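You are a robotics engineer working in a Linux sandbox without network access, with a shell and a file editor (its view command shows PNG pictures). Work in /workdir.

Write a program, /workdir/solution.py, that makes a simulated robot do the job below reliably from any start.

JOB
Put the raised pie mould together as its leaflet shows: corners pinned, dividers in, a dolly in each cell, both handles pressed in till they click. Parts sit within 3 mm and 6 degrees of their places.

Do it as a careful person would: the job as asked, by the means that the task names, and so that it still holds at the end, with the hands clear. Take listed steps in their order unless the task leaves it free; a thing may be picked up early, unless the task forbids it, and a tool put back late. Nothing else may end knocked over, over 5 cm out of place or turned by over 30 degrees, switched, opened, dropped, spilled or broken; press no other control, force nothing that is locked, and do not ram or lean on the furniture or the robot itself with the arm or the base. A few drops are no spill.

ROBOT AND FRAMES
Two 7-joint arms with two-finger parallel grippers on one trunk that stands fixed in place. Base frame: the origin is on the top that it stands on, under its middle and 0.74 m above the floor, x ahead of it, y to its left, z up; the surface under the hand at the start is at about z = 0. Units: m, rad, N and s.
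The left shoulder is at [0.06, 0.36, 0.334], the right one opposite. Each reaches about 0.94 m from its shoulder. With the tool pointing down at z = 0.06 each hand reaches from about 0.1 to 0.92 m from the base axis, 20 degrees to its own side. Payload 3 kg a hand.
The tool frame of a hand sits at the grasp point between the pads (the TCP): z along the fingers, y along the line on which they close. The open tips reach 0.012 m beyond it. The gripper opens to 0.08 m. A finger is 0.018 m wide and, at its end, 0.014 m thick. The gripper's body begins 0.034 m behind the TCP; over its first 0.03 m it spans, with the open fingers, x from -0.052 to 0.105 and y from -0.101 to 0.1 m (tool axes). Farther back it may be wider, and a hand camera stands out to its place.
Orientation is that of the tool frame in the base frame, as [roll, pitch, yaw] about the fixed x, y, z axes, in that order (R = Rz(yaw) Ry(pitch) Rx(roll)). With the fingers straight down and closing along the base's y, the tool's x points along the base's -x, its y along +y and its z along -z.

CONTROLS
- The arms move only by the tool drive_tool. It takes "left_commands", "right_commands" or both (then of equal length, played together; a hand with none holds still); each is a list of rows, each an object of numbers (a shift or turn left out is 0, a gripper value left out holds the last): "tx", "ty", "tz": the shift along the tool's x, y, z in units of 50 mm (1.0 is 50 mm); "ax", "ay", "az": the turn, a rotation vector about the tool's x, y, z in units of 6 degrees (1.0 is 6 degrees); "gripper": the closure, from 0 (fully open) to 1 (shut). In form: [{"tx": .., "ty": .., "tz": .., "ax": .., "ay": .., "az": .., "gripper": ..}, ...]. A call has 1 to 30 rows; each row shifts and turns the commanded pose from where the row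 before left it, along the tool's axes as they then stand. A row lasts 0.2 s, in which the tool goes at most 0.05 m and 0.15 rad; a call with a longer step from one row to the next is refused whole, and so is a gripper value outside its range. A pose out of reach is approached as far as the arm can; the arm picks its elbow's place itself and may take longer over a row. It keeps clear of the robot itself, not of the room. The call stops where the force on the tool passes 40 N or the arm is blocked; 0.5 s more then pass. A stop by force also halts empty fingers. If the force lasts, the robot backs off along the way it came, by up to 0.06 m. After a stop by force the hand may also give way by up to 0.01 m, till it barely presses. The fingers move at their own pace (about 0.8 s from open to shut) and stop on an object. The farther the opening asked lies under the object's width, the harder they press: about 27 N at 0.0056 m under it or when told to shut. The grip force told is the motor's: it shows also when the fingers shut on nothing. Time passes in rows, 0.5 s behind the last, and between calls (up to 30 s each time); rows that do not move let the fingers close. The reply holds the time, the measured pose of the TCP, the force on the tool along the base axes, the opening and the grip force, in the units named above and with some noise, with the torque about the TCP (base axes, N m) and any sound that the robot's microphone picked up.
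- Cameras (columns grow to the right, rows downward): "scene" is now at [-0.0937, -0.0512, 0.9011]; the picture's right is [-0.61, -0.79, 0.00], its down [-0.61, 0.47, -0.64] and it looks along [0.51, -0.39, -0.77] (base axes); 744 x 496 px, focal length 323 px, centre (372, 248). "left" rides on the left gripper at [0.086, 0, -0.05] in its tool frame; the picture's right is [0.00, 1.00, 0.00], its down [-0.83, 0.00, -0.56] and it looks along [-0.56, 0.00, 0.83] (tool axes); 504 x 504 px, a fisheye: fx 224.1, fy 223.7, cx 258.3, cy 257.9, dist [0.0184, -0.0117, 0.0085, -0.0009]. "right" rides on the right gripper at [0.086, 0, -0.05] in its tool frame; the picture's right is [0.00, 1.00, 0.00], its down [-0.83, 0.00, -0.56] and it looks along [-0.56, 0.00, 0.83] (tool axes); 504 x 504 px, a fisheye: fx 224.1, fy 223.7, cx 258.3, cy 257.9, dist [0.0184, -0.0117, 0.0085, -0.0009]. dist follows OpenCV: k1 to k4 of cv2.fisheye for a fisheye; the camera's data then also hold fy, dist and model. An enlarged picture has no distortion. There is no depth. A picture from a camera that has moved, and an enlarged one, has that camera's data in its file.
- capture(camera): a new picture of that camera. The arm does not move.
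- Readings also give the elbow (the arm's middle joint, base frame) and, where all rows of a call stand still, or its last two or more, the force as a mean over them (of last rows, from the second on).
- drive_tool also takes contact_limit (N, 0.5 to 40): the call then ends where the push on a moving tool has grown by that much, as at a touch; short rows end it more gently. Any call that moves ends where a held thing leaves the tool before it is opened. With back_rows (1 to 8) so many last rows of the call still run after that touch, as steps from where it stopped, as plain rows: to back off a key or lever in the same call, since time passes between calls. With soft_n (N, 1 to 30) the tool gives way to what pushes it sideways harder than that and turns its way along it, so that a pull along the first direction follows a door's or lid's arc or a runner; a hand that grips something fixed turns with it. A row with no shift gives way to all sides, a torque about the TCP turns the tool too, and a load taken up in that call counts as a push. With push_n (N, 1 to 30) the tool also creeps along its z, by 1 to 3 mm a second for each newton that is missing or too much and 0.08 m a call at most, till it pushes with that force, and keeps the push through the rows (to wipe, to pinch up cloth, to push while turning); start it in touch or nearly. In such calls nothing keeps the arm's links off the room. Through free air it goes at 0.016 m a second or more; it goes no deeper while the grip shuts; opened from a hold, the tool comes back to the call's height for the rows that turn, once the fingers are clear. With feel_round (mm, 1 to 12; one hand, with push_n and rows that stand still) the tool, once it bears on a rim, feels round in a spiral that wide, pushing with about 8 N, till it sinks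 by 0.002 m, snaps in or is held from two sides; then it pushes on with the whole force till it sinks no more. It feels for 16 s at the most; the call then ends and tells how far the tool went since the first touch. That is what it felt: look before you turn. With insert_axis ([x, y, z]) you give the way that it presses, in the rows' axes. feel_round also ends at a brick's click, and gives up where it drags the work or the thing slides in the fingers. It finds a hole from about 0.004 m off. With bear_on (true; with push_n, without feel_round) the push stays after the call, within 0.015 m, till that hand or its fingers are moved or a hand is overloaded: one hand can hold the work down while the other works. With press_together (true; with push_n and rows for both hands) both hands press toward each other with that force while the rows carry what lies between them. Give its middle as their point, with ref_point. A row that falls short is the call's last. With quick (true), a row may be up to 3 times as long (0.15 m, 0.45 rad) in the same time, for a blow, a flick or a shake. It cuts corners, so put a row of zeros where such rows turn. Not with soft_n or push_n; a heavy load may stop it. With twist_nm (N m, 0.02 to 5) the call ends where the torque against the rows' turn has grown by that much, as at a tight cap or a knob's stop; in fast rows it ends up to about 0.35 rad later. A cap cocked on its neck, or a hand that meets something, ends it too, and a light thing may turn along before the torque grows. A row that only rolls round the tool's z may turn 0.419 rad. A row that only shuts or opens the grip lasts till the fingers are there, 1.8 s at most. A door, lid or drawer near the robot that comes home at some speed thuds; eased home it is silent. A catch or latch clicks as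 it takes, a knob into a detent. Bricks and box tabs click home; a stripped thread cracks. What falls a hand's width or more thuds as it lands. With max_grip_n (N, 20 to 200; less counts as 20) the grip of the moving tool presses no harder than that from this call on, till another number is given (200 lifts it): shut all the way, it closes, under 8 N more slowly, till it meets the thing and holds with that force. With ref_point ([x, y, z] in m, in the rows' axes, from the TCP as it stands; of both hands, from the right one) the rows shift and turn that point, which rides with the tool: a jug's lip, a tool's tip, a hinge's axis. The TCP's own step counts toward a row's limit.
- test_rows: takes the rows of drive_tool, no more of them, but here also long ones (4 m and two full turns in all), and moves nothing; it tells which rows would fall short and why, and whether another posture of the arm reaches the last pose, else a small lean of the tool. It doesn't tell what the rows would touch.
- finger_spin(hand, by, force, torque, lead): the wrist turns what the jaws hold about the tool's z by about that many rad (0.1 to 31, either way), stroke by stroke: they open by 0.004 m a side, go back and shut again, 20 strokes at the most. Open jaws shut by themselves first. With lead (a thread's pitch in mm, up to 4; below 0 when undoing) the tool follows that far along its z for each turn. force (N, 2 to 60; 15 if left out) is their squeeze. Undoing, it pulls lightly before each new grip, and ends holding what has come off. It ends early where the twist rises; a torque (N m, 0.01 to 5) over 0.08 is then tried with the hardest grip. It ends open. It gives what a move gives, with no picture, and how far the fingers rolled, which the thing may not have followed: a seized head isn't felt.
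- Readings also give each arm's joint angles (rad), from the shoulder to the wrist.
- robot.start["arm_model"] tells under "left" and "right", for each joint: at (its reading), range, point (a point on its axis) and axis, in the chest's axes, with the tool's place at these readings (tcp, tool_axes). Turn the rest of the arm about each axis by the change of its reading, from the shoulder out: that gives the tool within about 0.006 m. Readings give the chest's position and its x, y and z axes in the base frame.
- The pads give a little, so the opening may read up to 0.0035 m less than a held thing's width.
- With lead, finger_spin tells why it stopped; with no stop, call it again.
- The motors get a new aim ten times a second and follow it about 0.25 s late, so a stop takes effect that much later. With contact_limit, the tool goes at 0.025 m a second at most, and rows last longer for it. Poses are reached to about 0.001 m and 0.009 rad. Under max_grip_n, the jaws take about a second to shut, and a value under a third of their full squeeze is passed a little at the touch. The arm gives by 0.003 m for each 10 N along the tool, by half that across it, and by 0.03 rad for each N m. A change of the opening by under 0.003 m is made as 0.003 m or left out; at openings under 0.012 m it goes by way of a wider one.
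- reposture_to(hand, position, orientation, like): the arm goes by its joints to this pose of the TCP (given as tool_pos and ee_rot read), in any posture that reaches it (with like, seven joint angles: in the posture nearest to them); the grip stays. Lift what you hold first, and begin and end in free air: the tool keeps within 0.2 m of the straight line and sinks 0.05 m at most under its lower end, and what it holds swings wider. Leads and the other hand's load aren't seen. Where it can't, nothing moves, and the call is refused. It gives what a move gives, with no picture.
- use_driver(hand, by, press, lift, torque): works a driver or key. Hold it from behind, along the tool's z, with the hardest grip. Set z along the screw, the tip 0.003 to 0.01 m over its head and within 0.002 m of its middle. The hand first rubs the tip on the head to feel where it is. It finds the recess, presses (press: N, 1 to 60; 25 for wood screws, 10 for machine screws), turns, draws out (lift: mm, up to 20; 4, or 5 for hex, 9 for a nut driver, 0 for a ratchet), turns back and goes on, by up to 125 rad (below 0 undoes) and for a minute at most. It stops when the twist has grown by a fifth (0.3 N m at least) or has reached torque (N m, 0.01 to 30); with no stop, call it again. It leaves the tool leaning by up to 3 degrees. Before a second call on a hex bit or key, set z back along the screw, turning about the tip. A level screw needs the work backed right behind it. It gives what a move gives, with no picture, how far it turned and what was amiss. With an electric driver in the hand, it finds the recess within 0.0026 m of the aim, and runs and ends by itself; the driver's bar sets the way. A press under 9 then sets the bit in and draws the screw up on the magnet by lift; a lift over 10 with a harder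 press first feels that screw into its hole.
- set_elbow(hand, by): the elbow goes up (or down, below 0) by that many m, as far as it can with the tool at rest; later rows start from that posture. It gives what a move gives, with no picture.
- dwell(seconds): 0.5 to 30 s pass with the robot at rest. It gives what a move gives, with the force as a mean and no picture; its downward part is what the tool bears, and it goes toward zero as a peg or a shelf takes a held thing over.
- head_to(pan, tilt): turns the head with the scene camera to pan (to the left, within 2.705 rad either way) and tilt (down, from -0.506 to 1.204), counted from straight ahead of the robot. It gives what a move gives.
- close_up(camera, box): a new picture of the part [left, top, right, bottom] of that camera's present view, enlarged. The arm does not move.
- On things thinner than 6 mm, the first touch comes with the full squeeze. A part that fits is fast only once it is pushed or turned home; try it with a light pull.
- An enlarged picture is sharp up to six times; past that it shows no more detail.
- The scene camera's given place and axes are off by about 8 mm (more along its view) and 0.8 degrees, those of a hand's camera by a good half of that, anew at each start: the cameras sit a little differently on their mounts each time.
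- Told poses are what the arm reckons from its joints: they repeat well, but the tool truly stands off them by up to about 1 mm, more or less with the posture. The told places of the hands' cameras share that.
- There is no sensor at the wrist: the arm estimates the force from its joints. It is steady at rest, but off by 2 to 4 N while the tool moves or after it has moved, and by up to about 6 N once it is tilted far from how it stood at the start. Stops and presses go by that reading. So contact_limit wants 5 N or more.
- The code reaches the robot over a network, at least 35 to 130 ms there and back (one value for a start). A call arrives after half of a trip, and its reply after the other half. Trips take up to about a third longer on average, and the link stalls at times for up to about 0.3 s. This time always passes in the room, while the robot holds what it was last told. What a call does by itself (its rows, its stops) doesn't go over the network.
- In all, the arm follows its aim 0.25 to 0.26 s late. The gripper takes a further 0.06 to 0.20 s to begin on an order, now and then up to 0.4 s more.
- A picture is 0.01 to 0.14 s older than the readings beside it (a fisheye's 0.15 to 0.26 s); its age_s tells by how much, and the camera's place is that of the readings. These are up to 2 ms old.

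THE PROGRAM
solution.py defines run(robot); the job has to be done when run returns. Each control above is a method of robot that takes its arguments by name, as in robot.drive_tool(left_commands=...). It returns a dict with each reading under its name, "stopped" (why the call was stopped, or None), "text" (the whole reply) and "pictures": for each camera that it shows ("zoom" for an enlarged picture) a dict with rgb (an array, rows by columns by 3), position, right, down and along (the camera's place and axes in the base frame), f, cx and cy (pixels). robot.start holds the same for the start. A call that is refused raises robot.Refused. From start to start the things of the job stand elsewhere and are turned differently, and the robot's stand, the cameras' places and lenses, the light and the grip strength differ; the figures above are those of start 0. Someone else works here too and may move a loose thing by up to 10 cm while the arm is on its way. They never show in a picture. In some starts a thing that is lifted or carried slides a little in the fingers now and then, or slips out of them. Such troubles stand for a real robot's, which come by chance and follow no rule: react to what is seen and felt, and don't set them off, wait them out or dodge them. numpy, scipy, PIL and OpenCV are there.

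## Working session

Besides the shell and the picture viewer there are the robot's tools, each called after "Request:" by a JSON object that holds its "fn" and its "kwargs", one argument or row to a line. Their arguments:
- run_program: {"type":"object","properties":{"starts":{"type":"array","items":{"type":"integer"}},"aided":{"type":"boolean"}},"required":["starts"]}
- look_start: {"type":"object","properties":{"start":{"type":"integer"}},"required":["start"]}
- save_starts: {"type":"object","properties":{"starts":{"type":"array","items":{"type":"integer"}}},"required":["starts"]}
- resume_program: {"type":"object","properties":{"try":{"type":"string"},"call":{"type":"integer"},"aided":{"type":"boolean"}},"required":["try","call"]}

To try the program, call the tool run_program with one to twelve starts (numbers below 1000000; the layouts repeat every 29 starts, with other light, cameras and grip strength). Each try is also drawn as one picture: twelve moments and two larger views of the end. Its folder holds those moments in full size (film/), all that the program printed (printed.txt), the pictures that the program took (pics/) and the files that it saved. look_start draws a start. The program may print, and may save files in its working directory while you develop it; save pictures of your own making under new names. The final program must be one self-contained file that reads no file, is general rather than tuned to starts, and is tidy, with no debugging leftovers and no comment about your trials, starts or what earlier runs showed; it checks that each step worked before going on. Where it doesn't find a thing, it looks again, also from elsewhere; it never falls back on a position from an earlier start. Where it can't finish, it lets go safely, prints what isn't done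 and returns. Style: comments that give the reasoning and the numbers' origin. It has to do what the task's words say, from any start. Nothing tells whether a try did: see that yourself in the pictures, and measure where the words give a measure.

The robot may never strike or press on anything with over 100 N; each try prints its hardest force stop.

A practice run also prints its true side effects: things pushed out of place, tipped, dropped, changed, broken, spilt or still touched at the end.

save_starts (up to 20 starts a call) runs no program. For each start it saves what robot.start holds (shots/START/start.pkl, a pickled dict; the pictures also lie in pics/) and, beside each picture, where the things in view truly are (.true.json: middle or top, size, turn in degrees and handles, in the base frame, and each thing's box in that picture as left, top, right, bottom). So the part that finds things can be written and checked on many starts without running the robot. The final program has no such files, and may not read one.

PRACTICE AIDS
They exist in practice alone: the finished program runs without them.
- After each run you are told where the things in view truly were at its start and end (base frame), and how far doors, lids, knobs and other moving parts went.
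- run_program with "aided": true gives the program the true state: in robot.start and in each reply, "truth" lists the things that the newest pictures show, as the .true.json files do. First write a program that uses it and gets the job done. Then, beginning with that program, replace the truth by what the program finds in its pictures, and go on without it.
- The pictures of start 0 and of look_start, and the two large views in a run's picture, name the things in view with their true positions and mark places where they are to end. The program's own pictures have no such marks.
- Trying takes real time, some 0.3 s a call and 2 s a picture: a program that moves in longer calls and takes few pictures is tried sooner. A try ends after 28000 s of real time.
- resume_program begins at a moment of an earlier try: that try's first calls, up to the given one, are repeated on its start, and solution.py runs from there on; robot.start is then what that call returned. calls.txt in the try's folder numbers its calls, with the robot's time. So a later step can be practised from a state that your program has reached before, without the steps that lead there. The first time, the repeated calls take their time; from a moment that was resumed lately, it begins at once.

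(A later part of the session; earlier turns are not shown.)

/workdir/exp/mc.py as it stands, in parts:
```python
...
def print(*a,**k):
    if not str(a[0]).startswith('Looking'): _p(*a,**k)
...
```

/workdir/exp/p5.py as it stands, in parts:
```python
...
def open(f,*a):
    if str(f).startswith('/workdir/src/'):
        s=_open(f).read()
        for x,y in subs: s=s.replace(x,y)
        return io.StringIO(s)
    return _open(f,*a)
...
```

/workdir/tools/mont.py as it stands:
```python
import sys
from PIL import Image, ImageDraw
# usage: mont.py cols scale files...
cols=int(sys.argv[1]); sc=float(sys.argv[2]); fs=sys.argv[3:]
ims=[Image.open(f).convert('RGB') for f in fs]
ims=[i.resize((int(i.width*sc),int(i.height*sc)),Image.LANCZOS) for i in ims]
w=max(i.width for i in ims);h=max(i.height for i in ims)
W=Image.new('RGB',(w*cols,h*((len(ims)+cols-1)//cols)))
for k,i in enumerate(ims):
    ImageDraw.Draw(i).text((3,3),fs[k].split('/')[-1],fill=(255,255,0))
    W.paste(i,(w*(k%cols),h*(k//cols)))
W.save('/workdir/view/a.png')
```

```bash
cd /workdir && cat src/g_rescue.py
```

```text
# ------------------------------------------------------- planning for a fallen part
# A fallen part is picked up by whatever grip there is room for.  The left hand then takes it
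# over in mid-air, and the right one takes it back with its usual grip.

MID_AIR = (0.28, -0.2, 0.22), (0.42, 0.05, 0.36)  # corners of the space where the hands meet
APART = 0.006  # between the hands: each arm may be 1 mm off, the part in the fingers 3 mm
SPARE = 0.002  # more for a grip that is yet to be taken


@functools.cache
def pinches(kind, ahead, lean, skew, count):
    """Random grips at a kind's PINCHES as rows like those of grips(), the firmest first.

    The tool points along `ahead` (part's frame), give or take `lean` about the line on which
    the fingers close; that line is off square by up to `skew`, which the pads set right.
    """
    part, rows = Boxes.of([(kind.shape, np.eye(4))]), []
    for xs, zs, axis, width in PINCHES[kind]:
        axis = unit(np.cross(Z, ahead + 1e-6 * X)) if axis is None else axis
        if abs(axis @ ahead) > 0.8:
            continue
        across, draw = unit(np.cross(axis, ahead)), functools.partial(RNG.uniform, size=count)
        points = np.c_[draw(*xs) * RNG.choice([-1, 1], count), np.zeros(count), draw(*zs)]
        if skew and not kind.turns:  # round: its x faces the hand; the pads may be off centre
            points = points @ [unit(ahead * (X + Y)), Y, Z] + np.outer(7 * draw(-1, 1) ** 3, across)
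        yaw, roll, tilt = (most * draw(-1, 1) ** 3 for most in (skew, skew, lean))
        turn = Rotation.from_euler("ZXZ", np.c_[yaw, roll, PI * RNG.integers(2, size=count)])
        R = np.c_[across, axis, np.cross(across, axis)] @ turn.as_matrix()
        # How far the fingertips go past the pinch: a thin part on the table leaves no room.
        depth = 11 * draw(0, 1) ** 2 - 1 if skew else np.full(count, 10)
        corner = 10.3 * abs(np.cos(tilt)) + 8.9 * abs(np.sin(tilt))
        tools = np.tile(np.eye(4), (count, 1, 1))
        tools[:, :3, 3] = (points + (depth - corner)[:, None] * R[:, :, 2]) * MM
        tools[:, :3, :3] = R @ Rotation.from_rotvec(np.outer(tilt, Y)).as_matrix()
        askew = np.hypot(yaw, roll)
        span = width + 3 * np.ceil((width / np.cos(askew) + 18 * np.tan(askew) - width - 1.5) / 3)
        cost = (0.3 * (10 - depth) + 0.05 * norm(points - kind.shape.middle() / MM)
                + 7 * askew + abs(tilt))
        # A leaning finger reaches a flat thing with its corner only: ask for 12 mm of either pad.
        firm = (depth + 3 - width / 2 * abs(roll) > 6 * abs(np.sin(2 * tilt))) & (span < 76)
        for gap in np.unique(span[firm]):
            chosen = np.flatnonzero(firm & (span == gap))
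            hand = hand_boxes(min(gap * MM + TAKE_PLAY, 0.08))
            for by in 0, 0.012, 0.024, 0.04:  # the tips have to get past knuckles and ribs
                if len(chosen):
                    chosen = chosen[part.to_boxes(hand, drawn(tools[chosen], by), 0.003) > 0.002]
            rows += [(cost[i], tools[i], gap * MM) for i in chosen]
    return sorted(rows, key=lambda row: row[0])


def stray_grips(taking, part):
    """Grips for a part that lies anyhow, of those for which the hand has room."""
    rows, found = pinches(part.kind, tuple(-part.pose[2, :3].round(2)), 1.4, 0.6, 20000), []
    for width in {row[2] for row in rows}:
        some, room = [row for row in rows if row[2] == width], taking.room(width)
        tools = part.pose @ np.array([row[1] for row in some])
        free = room.hand.lowest(tools) > HAND_ROOM
        if free.any():
            free[free] = room.for_hand(tools[free]) > HAND_ROOM
        found += itertools.compress(some, free)
    return sorted(found, key=lambda row: row[0])


def plan_pick(scene, arm, part, tries=600):
    """The firmest grip that the arm has on a part that lies anyhow, or None."""
    taking, best = way_to_take(scene, arm, part), None
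    rows = stray_grips(taking, part)
    for extra, grip, width in rows[::len(rows) // tries + 1]:
        if best and best.cost < extra + 0.6:
            break
        over, cost = taking(part.pose @ grip, width)
        total, least = extra + cost.min(initial=np.inf), best.cost if best else np.inf
        if total < least and not can_pass(part.kind, grip, width):
            total += 4  # it has to be laid down in the open and picked up anew
        if total < least:
            best = Plan(total, part, grip, width, over[cost.argmin()], pinch=True)
    return best


def way_out(room, T):
    """Three poses that lift a fallen part, with a step aside if something overhangs it."""
    def way(step, height):
        aside = flat(*step) @ T
        return backed(T, height), backed(aside, height + 0.004), backed(aside, 0.04)

    def tightness(choice):
        up, aside, _ = way(*choice)
        line = np.r_[np.linspace(T, up, 8), np.linspace(up, aside, 6),
                     np.linspace(aside, backed(aside, 0.08), 20)]
        lengths = norm(np.diff(line[:, :3, 3], axis=0))
        return lengths @ (0.02 + np.maximum(1 - room.for_hand(line[1:]) / 0.005, 0) ** 2)

    choices = zip(RNG.uniform(-0.015, 0.015, (200, 2)), RNG.uniform(0.003, 0.03, 200))
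    return way(*min([((0, 0), 0.01), *choices], key=tightness))


def plan_aside(scene, arm, part, away_from=FOOT):
    """A transfer of a part to any free spot that is a hand's width from a given pose, or None."""
    plans = (plan_transfer(scene, arm, part, holder, [T])
             for holder, T in free_spots(scene, part, 80)
             if apart(pose_of(holder) @ T, away_from) > 0.2)
    return next(filter(None, itertools.islice(plans, 12)), None)


def plan_lay_down(scene, arm, part):
    """Posture and pose with which a hand lays a part on the bare table, as flat as it can."""
    room = Room(scene, arm, part.width + PUT_PLAY, without=part)
    angles = RNG.uniform((-PI, -1, -0.8), (PI, 1, 1.3), (3000, 3))
    poses = np.array([flat(*RNG.uniform((0.15, scene.side), (0.6, scene.left)))
                      @ flat(yaw=yaw) @ pose(turn=slant ** 3 * X) @ hand_down(0, lean)
                      for yaw, slant, lean in angles])
    poses[:, 2, 3] -= Boxes.of([(part.shape, part.local)]).lowest(poses)
    free, up = floor_room(scene, part, poses @ part.local), (poses @ part.local)[:, 2, :3]
    cost = 0.06 * norm(up * (part.kind not in (PIN, DOLLY), 0, 1)) - free  # the rest are thin in y
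    for T in poses[free > 0.01][cost[free > 0.01].argsort()]:
        over, strains = descents(room, T, 0.05)
        if len(over):
            return over[strains.argmin()], T
    raise Trouble(f"there is no room to lay the {part.name} down")


def pushed(room, thing, T, step):
    """Yield the tool's and a thing's pose as shut fingers push it along, while both have room.

    The fingers are slippery, so they push square to the surface that they meet; the thing gives
    way as if its weight rested on all its edges alike.
    """
    P, points, hand = thing.pose, thing.shape.points[::4], hand_boxes(0)
    if not thing.kind:  # of a board only the top is drawn
        points = np.r_[points, points * (X + Y)]
    gyration = apply(P, points)[:, :2].var(0).sum()
    # Its pose is known to 2 mm, so some of its points seem to lie within what it touches.
    sunk = [(room.small.to_points(apply(raised(P, 0.002), points)) == 0).sum() + 6]
    while room.for_hand(T[None])[0] > HAND_ROOM and sunk[-1] <= sunk[0]:
        yield T, P
        T, world = pose(step) @ T, apply(P, points)
        probes = world[:, None] + 1e-4 * np.array([0 * X, X, Y])
        gaps = hand.to_points(apply(inv(raised(T, -0.002)), probes))
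        i = gaps[:, 0].argmin()
        normal = np.r_[gaps[i, 1:] - gaps[i, 0], 0] / 1e-4
        if gaps[i, 0] < 0.003:
            middle = apply(P, thing.shape.middle())
            moment = np.cross(world[i] - middle, normal)[2]
            push = (0.003 - gaps[i, 0]) / (normal @ normal + moment ** 2 / gyration + 0.1)
            P = pose(middle + push * normal, push * moment / gyration * Z) @ pose(-middle) @ P
            sunk.append((room.small.to_points(apply(raised(P, 0.002), points)) == 0).sum())
            off_the_table = step[0] < 0 and world[:, 0].min() < 0.02
            # Half of the 5 cm and 30 degrees by which the task lets other things move.
            too_far = apart(P, thing.pose) > 0.025 or norm(turn_of(inv(P) @ thing.pose)) > 0.25
            at_a_wall = room.large.to_points(world).min() == 0
            if off_the_table or at_a_wall or too_far and not thing.kind:
                return


def beside(scene, room, thing, count=4000):
    """Yield random poses of the shut hand with its tips just beside a thing, and low at it."""
    points, boxes = thing.corners(), Boxes.of(thing.bulk())
    hands = [hand_down(yaw, lean) for yaw, lean in RNG.normal((0, 0.15), (9, 0.5), (count, 2))]
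    tools = np.array([pose(-fingertip(T)) @ T for T in hands])
    offsets = tools[:, :3, 3].copy()
    low, high = points.min(0) - 0.025, np.r_[points.max(0)[:2] + 0.025, points[:, 2].mean()]
    for _ in range(60):
        tips = RNG.uniform(low, high, (count, 3))
        tips[:, 2] = np.maximum(tips[:, 2], scene.ground(tips) + 0.003)
        tools[:, :3, 3] = tips + offsets
        near = tools[abs(boxes.to_boxes(room.hand, tools, 0.01) - 0.006) < 0.003]
        yield from near[room.for_hand(near) > HAND_ROOM]


def pushes(scene, arm, thing):
    """Yield (cost, the thing's pose after it, posture, start, end) of random pushes at a thing."""
    around, beyond = Room(scene, arm, 0), Room(scene, arm, 0, without=thing)
    points = apply(thing.pose, thing.shape.points)
    for T in itertools.islice(beside(scene, around, thing), 1500):
        step = 0.002 * unit((points[RNG.integers(len(points))] - fingertip(T)) * (X + Y))
        over, cost = descents(around, T, 0.05)
        steps = RNG.integers(15, 45) if len(over) else 0
        way, q = list(itertools.islice(pushed(beyond, thing, T, step), steps)), over
        for end, P in way[::5] + way[-1:]:
            q = arm.follow(q, end)
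            cost = np.maximum(cost, strain(beyond, q))
        if np.isfinite(cost).any() and norm(apply(P, thing.shape.points) - points).max() > 0.01:
            yield cost.min(), P, over[cost.argmin()], T, end


def outlook(scene, arm, part):
    """How hard a fallen part is to pick up; with no grip at all, how far it is from open table."""
    pick, room = plan_pick(scene, arm, part, 30), Room(scene, arm, 0, without=part)
    around = Boxes.of(sum((other.bulk() for other in scene.present() if other is not part), []))
    points = apply(part.pose, part.shape.points)
    free = np.minimum(around.to_points(points), 0.04).mean()
    if pick:
        return pick.cost - 50 * free
    cornered = np.maximum(0.12 - room.large.to_points(points), 0).mean()  # half the hand's width
    return 99 - 500 * free + 100 * cornered + 70 * apart(part.pose, FOOT @ flat(0.3))


def plan_nudge(scene, arm, part):
    """(thing, posture, start, end) of the push that leaves the hand most room at a fallen part."""
    points = apply(part.pose, part.shape.points)
    boards = [board for board in (scene.base, scene.rack, scene.block) if not board.nudges
              and Boxes.of(board.bulk()).to_points(points).min() < 0.02 > points[:, 2].min() * 2]
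    # The longer a part has held out, the less a push has to promise: it may tip or roll as well.
    least, best = outlook(scene, arm, part) + 2 * part.nudges, None
    for thing in [part] + boards:
        for cost, P, *push in itertools.islice(pushes(scene, arm, thing), 25):
            later, twin = scene.imagine()
            twin[thing].put(P, None)
            if thing is part or floor_room(later, twin[thing], [P])[0] > 0.004:
                cost = 0.3 * cost + 3 * (thing is not part) + outlook(later, arm, twin[part])
                note('      nudge', thing.name, cost, (P - thing.pose)[:2, 3], yaw_of(P @ inv(thing.pose)))
                if cost < least:
                    least, best = cost, (thing, *push)
    if not best:
        raise Trouble(f"the hand has no way to get at the {part.name}")
    return best


def squared(kind, T, gap):
    """A part's pose in the hand once the pads, which shut to that gap, have set it square."""
    faces = [T[1, :3] * (X + Y if axis is None else axis)
             for _, _, axis, width in PINCHES[kind] if abs(width * MM - gap) < 0.005]
    face = unit(max(faces, key=norm, default=T[1, :3]))
    return pose(turn=np.cross(T[:3, :3] @ face, Y)) @ T


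def lever(part, T, grip):
    """The arm on which a part at T pulls round the line between the pads by its weight."""
    return abs(np.cross(part.shape.middle() - grip[:3, 3], T[2, :3]) @ grip[:3, 1])


def passable(given, given_width, taken, taken_width, spare=0):
    """Whether one hand can come to its grip on a part, and the other then leave its own."""
    giver, taker = (hand_boxes(round(width + TAKE_PLAY, 3)) for width in (given_width, taken_width))
    T = inv(given) @ taken
    return all(giver.to_boxes(taker, np.array([drawn(T, by), raised(T, by)])).min() > APART + spare
               for by in np.linspace(0, 0.1, 11))


@functools.cache
def helping_grips(kind):
    """Pinches from all sides, the firmest first; faces are held more firmly than edges."""
    rows = [(cost + 20 * width, grip, width)
            for ahead in SIDES for cost, grip, width in pinches(kind, tuple(ahead), 0, 0, 1)]
    return sorted(rows, key=lambda row: row[0])


def between_grips(kind, present, wanted, spare=0):
    """Yield the helping grips that go with the present grip and with one of the wanted ones."""
    for cost, *grip in helping_grips(kind):
        if passable(*present, *grip, spare):
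            fitting = (extra for extra, *other in wanted if passable(*grip, *other, SPARE))
            yield from ((cost + extra, *grip) for extra in itertools.islice(fitting, 1))


def can_pass(kind, grip, width):
    return any(between_grips(kind, (grip, width), grips(kind)[:40], SPARE))


def useful_grips(scene, arm, part):
    """The usual grips with which a part goes to a place, or at least to a spot on the way."""
    kind, rows = part.kind, []
    putting = way_to_put(scene, arm.beside(REST, 0.08), part)
    goals = [(0, scene.base.pose @ T) for T in scene.open_places(kind)]
    goals += [(4, pose_of(holder) @ T) for holder, T in free_spots(scene, part, 2)]
    for extra, grip, width in grips(kind)[:150]:
        for (detour, T), turn in itertools.product(goals, kind.symmetries()):
            over, cost = putting(raised(T @ turn @ grip, early(kind, grip)), width)
            if len(over):
                rows.append((extra + detour + cost.min(), grip, width))
                break
    return sorted(rows, key=lambda row: row[0])


def stations(scene, arm, part):
    """(cost, pose, posture) in which an arm holds its part out and can draw back, best first."""
    room = Room(scene, arm.beside(REST, 0.08), part.width + TAKE_PLAY, without=part)
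    grip, found = inv(part.local), []
    for turn in Rotation.random(200, RNG).as_rotvec():
        T = pose(RNG.uniform(*MID_AIR), turn)
        back, cost = descents(room, T @ grip, LIFT, drawn)
        cost = cost + 0.2 * norm(back - arm.q) + 30 * lever(part, T, grip)
        best = arm.follow(back[[cost.argmin()]], T @ grip) if len(back) else []
        found += [(cost.min(), T, q) for q in best if joint_room(q) > 0]
    return sorted(found, key=lambda row: row[0])


def plan_pass(scene, giver, part):
    """The giver's posture, and the other arm's plan to take over the part that it holds."""
    taker, present, best = giver.other, (inv(part.local), part.width), None
    wanted = useful_grips(scene, giver if giver.name == "right" else taker, part)
    options = [(cost + 20, *grip, True)
               for cost, *grip in between_grips(part.kind, present, wanted)]
    if taker.name == "right":
        options += [(*row, False) for row in wanted if passable(*present, *row[1:])]
    held_out = [(cost, T, q, taker.beside(q, part.width + TAKE_PLAY))
                for cost, T, q in stations(scene, giver, part)[:50]]
    for extra, grip, width, pinch in sorted(options, key=lambda row: row[0])[:30]:
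        for cost, T, q, other in held_out:
            if best and best[1].cost < extra + cost + 1:
                break
            room = Room(scene, other, width + TAKE_PLAY, part)
            over, more = descents(room, T @ grip, 0.09, drawn)
            more = more + extra + cost + 0.2 * norm(over - taker.q) + 30 * lever(part, T, grip)
            if more.min(initial=np.inf) < (best[1].cost if best else np.inf):
                best = q, Plan(more.min(), part, grip, width, over[more.argmin()], pinch=pinch)
    return best or (None, None)
```

```bash
cd /workdir && P=runs/067_start246/pics; python tools/mont.py 4 0.75 $P/302_zoom.png $P/305_zoom.png $P/312_zoom.png $P/319_zoom.png $P/325_zoom.png $P/326_zoom.png $P/328_zoom.png $P/345_zoom.png $P/352_zoom.png $P/353_zoom.png $P/355_zoom.png $P/371_zoom.png $P/377_zoom.png $P/378_zoom.png $P/380_zoom.png; python -c "
from PIL import Image; print(Image.open('view/a.png').size)"
```

```text
(1512, 1512)
```

View /workdir/view/a.png

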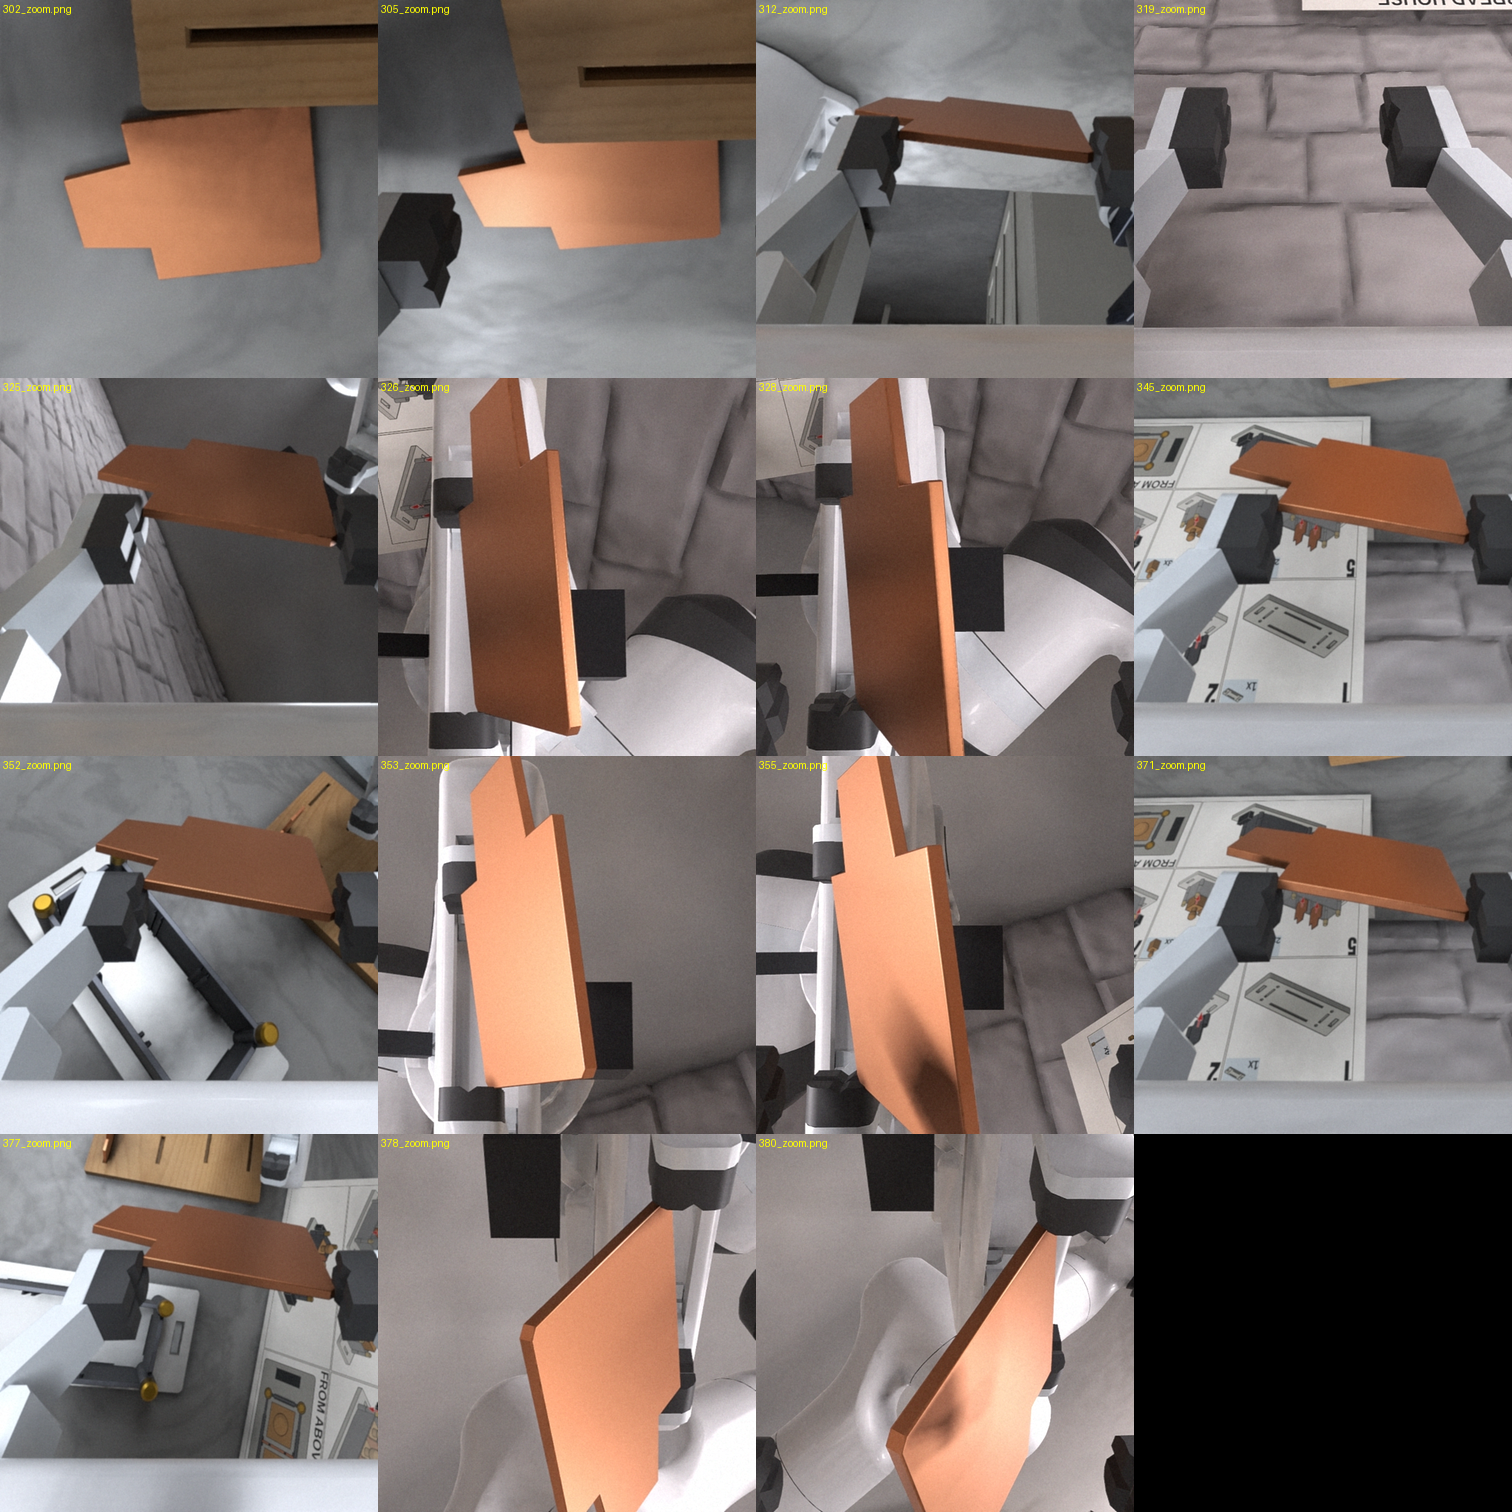

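```bash
cd /workdir && cat src/e_scene.py
```

```text
# ----------------------------------------------------------------------------- scene

# A fit's support is 0.5 to 0.7 where the thing is, and 0.2 to 0.35 where it is not.
SURE, LIKELY = 0.45, 0.37
UNSEEN = -1.0

# How far a fit may stray: (x, y, z in mm, turns in mrad).
STEADY = (0.7, 0.7, 0.5, 2, 2, 5)
NEARLY = (1.5, 1.5, 1.5, 8, 8, 8)  # as far as the two arms may disagree
TWISTED = (1.5, 1, 2, 30, 70, 20)


class Thing:
    """A shape at a pose.  It moves with its holder: the rack, block, base or hand."""

    def __init__(self, name, shape, T=np.eye(4), holder=None, kind=None):
        self.name, self.shape, self.kind = name, shape, kind
        self.width = None    # between the pads, while it is held
        self.taken = None    # its pose in the hand as the fingers shut, or after a slide
        self.lost = False    # a part whose pose is only where it was last known to be
        self.astray = False  # a part that stands neither on the table nor down in a slot
        self.home = False    # seen or felt to be down in its place
        self.clicked, self.fell, self.nudges = False, False, 0
        self.not_at = collections.deque(maxlen=15)  # where it was lately sought in vain
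        self.put(T, holder)

    def put(self, T, holder):
        self.holder = holder
        self.local = inv(pose_of(holder)) @ T

    @property
    def pose(self):
        return pose_of(self.holder) @ self.local

    def corners(self):
        return apply(self.pose, self.shape.corners())

    def bulk(self):
        """(shape, pose) of what fills its room; one box would not do for the leaning leaflet."""
        if self.shape is LEAFLET:
            return [(EASEL, self.pose), (SHEET, self.pose @ pose(turn=LEAFLET_SLOPE * X))]
        return [(self.shape, self.pose)]


def pose_of(holder):
    return holder.pose if holder else np.eye(4)


class TopView:
    """The table from above, on a grid, at any height; made from several pictures."""

    CELL = 0.003
    XS, YS = np.arange(-0.1, 0.8, CELL), np.arange(-1.0, 0.7, CELL)

    def __init__(self, views, load=None):
        self.views = views
        self.clear = np.ones(views[0].rgb.shape[:2], np.uint8)
        if load:  # a part in the hand covers the same pixels in every picture
            uv = views[-1].pixels(apply(inv(views[-1].camera) @ load.pose, load.shape.points))
            cv2.fillConvexPoly(self.clear, cv2.convexHull(uv.astype(np.int32)), 0)
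            self.clear = cv2.erode(self.clear, np.ones((21, 21)))
        self.layers = {}

    def layer(self, cue, z):
        """A cue at height z (mm), as a mean in which the nearest cameras count most."""
        if (cue, z) not in self.layers:
            grid = np.stack(np.meshgrid(self.XS, self.YS, z * MM, indexing="ij"), -1)[:, :, 0]
            total, weights = 0, 1.0
            for view in self.views:
                P = apply(inv(view.camera), grid)
                uv = view.pixels(P).astype(np.float32)
                image = cv2.remap(view.log, uv, None, cv2.INTER_LINEAR) - view.grey()
                weight = view.shows(uv, 6) * cv2.remap(self.clear, uv, None, 0) / norm(P) ** 5
                total, weights = total + weight * getattr(self, cue)(image), weights + weight
            self.layers[cue, z] = gaussian_filter(total / weights, 0.7)
        return self.layers[cue, z]

    @staticmethod
    def wood(image):
        return np.clip((image[..., 0] - image[..., 2] - 0.15) / 0.3, 0, 1)

    @staticmethod
    def light(image):
        return np.clip(image.mean(2), -0.6, 0.6)

    @staticmethod
    def edge(image):
        """+1 on an edge along x, -1 on one along y: twice its heading, as a complex number."""
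        gx, gy = np.gradient(image, axis=(0, 1))
        doubled = ((gy - 1j * gx) ** 2).mean(2)
        return doubled / (abs(doubled) + 0.04 ** 2)

    def scan(self, probes, yaws, allowed):
        """Yield score and pose where a pattern of (cue, weight, z, points) probes fits best."""
        best = np.full(allowed.shape, -9, np.float32)
        heading = np.zeros(allowed.shape)
        pad, (rows, columns) = 90, allowed.shape
        for yaw in yaws:
            score = np.zeros_like(best)
            for cue, weight, z, points in probes:
                spin = np.exp(-2j * yaw) if cue == "edge" else 1
                field = (self.layer(cue, z) * spin).real * weight / len(points)
                field = np.pad(field.astype(np.float32), pad)
                cells = points * MM @ flat(yaw=yaw)[:2, :2].T / self.CELL
                for i, j in np.rint(cells).astype(int) + pad:
                    score += field[i:i + rows, j:j + columns]
            heading[score > best] = yaw
            best = np.maximum(best, score)
        best[~allowed] = -9
        while best.max() > 0:
            i, j = np.unravel_index(best.argmax(), best.shape)
            yield best[i, j], flat(self.XS[i], self.YS[j], 0, heading[i, j])
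            best[max(i - 5, 0):i + 6, max(j - 5, 0):j + 6] = -9

    def table_side(self):
        """y of the table's right edge: the one long line along x beyond the arm's foot."""
        score = self.layer("edge", 0).real[(self.XS > 0.08) & (self.XS < 0.6)].mean(0)
        score[self.YS > FOOT[1, 3] - 0.15] = 0
        note('side', self.YS[score.argmax()].round(3), score.max().round(2))
        return self.YS[score.argmax()] if score.max() > 0.25 else None

    def nearest(self, T):
        return sorted(self.views, key=lambda view: apart(view.camera, T))[:2]

    def inside(self, T, low, high):
        grid = np.stack(np.meshgrid(self.XS, self.YS, 0, indexing="ij"), -1)[:, :, 0]
        P = apply(inv(T), grid)
        return np.all((P > low) & (P < high), -1)


def rim(half_x, half_y, count):
    """Points round a rectangle."""
    t = np.linspace(-1, 1, count, endpoint=False)
    one = np.ones(count)
    return np.c_[np.r_[t, one, -t, -one] * half_x, np.r_[-one, t, one, -t] * half_y]


def level_edges(items, z, weights):
    """Probes for the edges at height z (mm) that run along x and along y."""
    points = np.vstack([apply(T, shape.points) for shape, T in items]) / MM
    along = np.vstack([shape.along @ T[:3, :3].T for shape, T in items])
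    found = [points[(abs(points[:, 2] - z) < 1) & (abs(along[:, k]) > 0.9), :2] for k in (0, 1)]
    return [("edge", sign * weight, z, spots[::len(spots) // 40 + 1])
            for sign, weight, spots in zip((1, -1), weights, found) if weight and len(spots)]


def pattern(shape, riders):
    """How to search the top view for a shape: its probes and the headings to try."""
    if shape is LEAFLET:  # its white margin against the darker table; it faces the robot
        probes = [("light", sign, 3, np.c_[np.linspace(-200, 200, 16), np.full(16, 2 + 6 * sign)])
                  for sign in (1, -1)]
        for z, sign in itertools.product((25, 50, 85), (1, -1)):
            x, y = 211.5 - 6 * sign, z / np.tan(LEAFLET_SLOPE)
            probes.append(("light", sign / 3, z, np.array([(x, y), (-x, y)])))
        return probes, np.arange(-0.4, 0.4, 0.02) - PI / 2
    if shape is DOLLY.shape:  # wood within its knob and body, none round them
        rings = ((0.5, 85, 6), (0.3, 50, 16), (0.2, 3, 16), (-0.3, 85, 26), (-0.4, 50, 30),
                 (-0.3, 3, 30))
        return [("wood", w, z, rim(r, r, 3)) for w, z, r in rings], np.arange(0, PI / 2, 0.13)
    if shape is TRAY:  # it lies square to the table
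        return level_edges([(shape, np.eye(4))], 18, (0.7, 0.7)), np.arange(-0.3, 0.3, 0.02)
    x, y, z = np.rint(shape.bounds()[1] / MM)
    items = [(shape, np.eye(4))] + [(part.shape, part.local) for part in riders]
    wall_tops = level_edges(items, z + 60, (0.5, 0))
    if shape is BASE:
        return level_edges(items[:1], z, (0.7, 0.7)) + wall_tops, np.arange(0, 2 * PI, 0.04)
    probes = [("wood", 0.6, z, rim(x - 6, y - 6, 5)), ("wood", 0.4, z, rim(0.57 * x, 0.57 * y, 2)),
              ("wood", -0.5, z, rim(x + 6, y + 6, 4)), ("wood", -0.5, 3, rim(x + 6, y + 6, 4))]
    for part in riders:  # black handles and brass heads tell the block's front from its back
        if part.kind in (HANDLE, PIN):
            weight, height = (-0.2, 50) if part.kind is HANDLE else (0.03, 85)
            probes.append(("wood", weight, height, part.local[None, :2, 3] / MM))
    return probes + level_edges(items[:1], z, (0.15, 0.15)) + wall_tops, np.arange(0, 2 * PI, 0.05)


class Scene:
    """What is known of the table."""

    def __init__(self):
        self.things = []
        self.base = Thing("base", BASE)
        self.rack, self.block = Thing("rack", RACK), Thing("block", BLOCK)
        self.side = UNSEEN  # y of the table's right edge; the room's wall stands just beyond it
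        self.back = 1.0   # x of the wall behind the table
        self.left = 0.8   # y from which on the other kit lies
        self.first_views = []

    def riders(self, holder):
        return [thing for thing in self.things if thing.holder is holder]

    def load(self, arm):
        return next(iter(self.riders(arm)), None)

    def present(self):
        return [thing for thing in self.things if not thing.lost]

    def ground(self, spots, inset=0):
        """Height of what a fallen part would lie on at each of the spots."""
        height = np.zeros(len(spots))
        tops = [(thing, thing.shape.boxes[0][1]) for thing in self.things
                if thing.shape in (BASE, RACK, BLOCK, TRAY)]
        if not self.loose(LONG):  # the rim of the mould
            tops.append((self.base, np.array([92, 34, 74]) * MM))
        for holder, corner in tops:
            beyond = abs(apply(inv(holder.pose), spots)) - corner
            height[beyond[:, :2].max(1) < -inset] = corner[2]
        return height

    def rested(self, part, T):
        """Raise a fallen part out of what it lies on: from above, heights are some mm unsure."""
        points = apply(T, part.shape.points)
        sunk = (self.ground(points, 0.003) - points[:, 2]).max()
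        return raised(T, sunk) if part.astray and 0 < sunk < 0.005 else T

    def near_ground(self, point):
        return abs(point[2] - self.ground(point[None])[0]) < 0.007

    def imagine(self):
        """A copy of the scene in which things can be moved about, and each thing's twin in it."""
        later, twin = copy.copy(self), {thing: copy.copy(thing) for thing in self.things}
        later.things = list(twin.values())
        later.base, later.rack, later.block = twin[self.base], twin[self.rack], twin[self.block]
        for thing in later.things:
            thing.holder = twin.get(thing.holder, thing.holder)
        return later, twin

    def loose(self, kind):
        return [part for part in self.things if part.kind is kind and part.holder is not self.base]

    def open_places(self, kind):
        """Empty places on the base, the farthest from the arm's foot first."""
        taken = [part.local for part in self.riders(self.base) if part.kind is kind]
        places = [T for T in kind.places if all(apart(T, other) > 0.02 for other in taken)]
        return sorted(places, key=lambda T: -apart(self.base.pose @ T, FOOT))

    def screens(self, view, member):
        """What may hide a thing in a picture."""
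        return view.hand + [(other.shape, inv(view.camera) @ other.pose)
                            for other in self.present() if other is not member]

    def seats(self, part):
        """(holder, pose on it) of the empty slots and holes in the wood that take such a part."""
        return [(holder, T) for holder, slots in ((self.rack, IN_RACK), (self.block, IN_BLOCK))
                for kind, T in slots if kind is part.kind
                and all(apart(rider.local, T) > 0.01 for rider in self.riders(holder))]

    def lose(self, part):
        part.put(part.pose, None)
        part.lost, part.home = True, False

    def seat_at(self, part, T):
        """(holder, pose) of the empty slot or place in which a part at T stands, or None."""
        places = [(self.base, P) for P in self.open_places(part.kind)]
        for holder, seat in self.seats(part) + places:
            off = inv(holder.pose @ seat) @ T
            askew = wrap(yaw_of(off), 2 * PI / part.kind.turns) if part.kind.turns else 0
            if norm(off[:3, 3]) < 0.005 and max(abs(askew), tilt_of(off)) < 0.12:
                return holder, holder.pose @ seat
        return None

    def could_rest(self, part, T):
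        """Whether a part at T touches something and does not lie within anything."""
        fixed = [(TABLE, np.eye(4)), (MAST, np.eye(4))]
        items = sum((other.bulk() for other in self.present()), fixed)
        core = 0.8 * part.shape.points + 0.2 * part.shape.middle()
        within = np.mean(Boxes.of(items).to_points(apply(raised(T, 0.003), core)) == 0)
        # The leaflet is too steep to hold a part: what shows on it is only printed.
        supports = Boxes.of([item for item in items if item[0] is not SHEET])
        touching = supports.to_points(apply(T, part.shape.points)).min() < 0.006
        return touching and within < 0.2 or bool(self.seat_at(part, T))

    def settle(self, part, T):
        """Note where a lost part was seen: in a slot or its place, on its feet, or astray."""
        seat = self.seat_at(part, T)
        if not seat and part.kind in (DOLLY, HANDLE) and tilt_of(T) < 0.12 and T[2, 3] < 0.004:
            seat = None, on_table(T)
        holder, T = seat or (None, T)
        part.lost, part.astray = False, not seat
        part.put(self.rested(part, T), holder)
        part.fell |= part.astray

    def measure(self, thing, views, spread, pivot=None, alone=False, starts=None):
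        """Fit a thing's pose.  spread: (x, y, z in mm, turns in mrad) in the pivot's frame.

        The search is random and may catch a wrong edge, so the best of some starts counts.
        """
        pivot = thing.pose if pivot is None else pivot
        members, fits = [thing] + ([] if alone else self.riders(thing)), []
        for start in starts or [np.eye(4)] * 2:
            sights = []
            for view, member in itertools.product(views, members):
                A, B = inv(view.camera) @ pivot @ start, inv(pivot) @ member.pose
                sights.append((view, member.shape, lambda x, A=A, B=B: A @ moved(x) @ B,
                               self.screens(view, member)))
            fits.append(Fit(sights, np.maximum(spread, 1e-3) * 0.001))
            fits[-1].pose = pivot @ start @ moved(fits[-1].x) @ inv(pivot) @ thing.pose
        fit = max(fits, key=lambda fit: fit.support - fit.doubt)
        note('   fit', thing.name, 'held' * (type(thing.holder).__name__ == 'Arm') + 'alone' * alone, (np.r_[(inv(pivot) @ fit.pose @ inv(thing.pose) @ pivot)[:3, 3], turn_of(inv(pivot) @ fit.pose @ inv(thing.pose) @ pivot)] * 1000).round(1), 'sup %.2f %.2f n %d' % (fit.support, 1 - fit.doubt, fit.count))
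        return fit

    def measure_freely(self, part, views, guesses, far=2, doubts=None):
        """Fit a part that may be some mm off in any way from one of some guesses."""
        fits, before, size = [], part.pose, np.ptp(part.shape.corners(), axis=0)
        swing = 2 * far / np.sqrt(norm(size) ** 2 - size ** 2) * (1, 1, bool(part.kind.turns))
        for T in guesses:
            part.put(T, part.holder)
            for _ in range(2):
                fit = self.measure(part, views, (far, far, far, *swing),
                                   part.pose @ pose(part.shape.middle()), starts=[np.eye(4)])
                part.put(fit.pose, part.holder)
            if doubts and doubts(fit):
                fit.support = fit.evidence = 0
            fits.append(fit)
        part.put(before, part.holder)
        return max(fits, key=lambda fit: fit.evidence)

    def right_way_round(self, part, views):
        """A part's pose; that of a long wall is turned round if its ribs show on the other face."""
        if part.kind is not LONG:
            return part.pose
        fits = [[self.measure(part, [view], NEARLY, starts=[flat(yaw=yaw)] * 2) for view in views]
                for yaw in (0, PI)]
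        note('RIBS', [[(round(f.evidence), f.count) for f in row] for row in fits])
        # Ribs are faint, but on a bare face chance finds half as many edges as elsewhere.
        merit = [sum(fit.evidence + 0.15 * fit.count for fit in row) for row in fits]
        return part.pose @ flat(yaw=PI * np.argmax(merit))

    def measure_on_table(self, thing, views, far=3, alone=False):
        """Fit a thing that may have slid on the table by some mm."""
        swing = 0.7 * far / abs(thing.shape.corners()[:, :2]).max()  # as far at its ends
        # Most of a dolly's edges are round and fit at any heading: try its body at several.
        headings = np.arange(-2, 3) * PI / 10 if thing.kind is DOLLY else (0, 0)
        return self.measure(thing, views, (far, far, 0.7, 2, 2, swing),
                            flat(*thing.corners().mean(0)[:2]), alone,
                            [flat(yaw=yaw) for yaw in headings])

    def find(self, thing, top, known):
        """Put a thing where the top view shows it; False if it is nowhere to be seen.

        A thing that is known already is sought round its last place and heading.
        """
        probes, yaws = pattern(thing.shape, self.riders(thing))
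        before, allowed = thing.pose, top.inside(np.eye(4), -2, (2, self.left + 0.2, 2))
        if known:
            allowed &= top.inside(on_table(before), -0.16, 0.16)
            yaws = yaws if thing.kind else yaws[abs(wrap(yaws - yaw_of(before))) < 1.2]
        for other in self.present():
            if other is not thing and not other.holder:
                low, high = other.shape.bounds()
                allowed &= ~top.inside(other.pose, low - 0.018, high + 0.018)
        best = 0, None
        for score, T in itertools.islice(top.scan(probes, yaws, allowed), 5):
            thing.put(T, None)
            fit = self.measure_on_table(thing, top.nearest(T), 4)
            note('      score %.2f' % score)
            likely = fit.support > LIKELY or thing.shape is LEAFLET  # that is drawn only roughly
            if likely and score + fit.support > max(best[0], 1.05):
                best = score + fit.support, on_table(fit.pose)
        thing.put(best[1] if best[0] else before, None)
        note('find', thing.name, best[0], thing.pose[:2, 3], np.degrees(yaw_of(thing.pose)))
        return best[0] > 0
```

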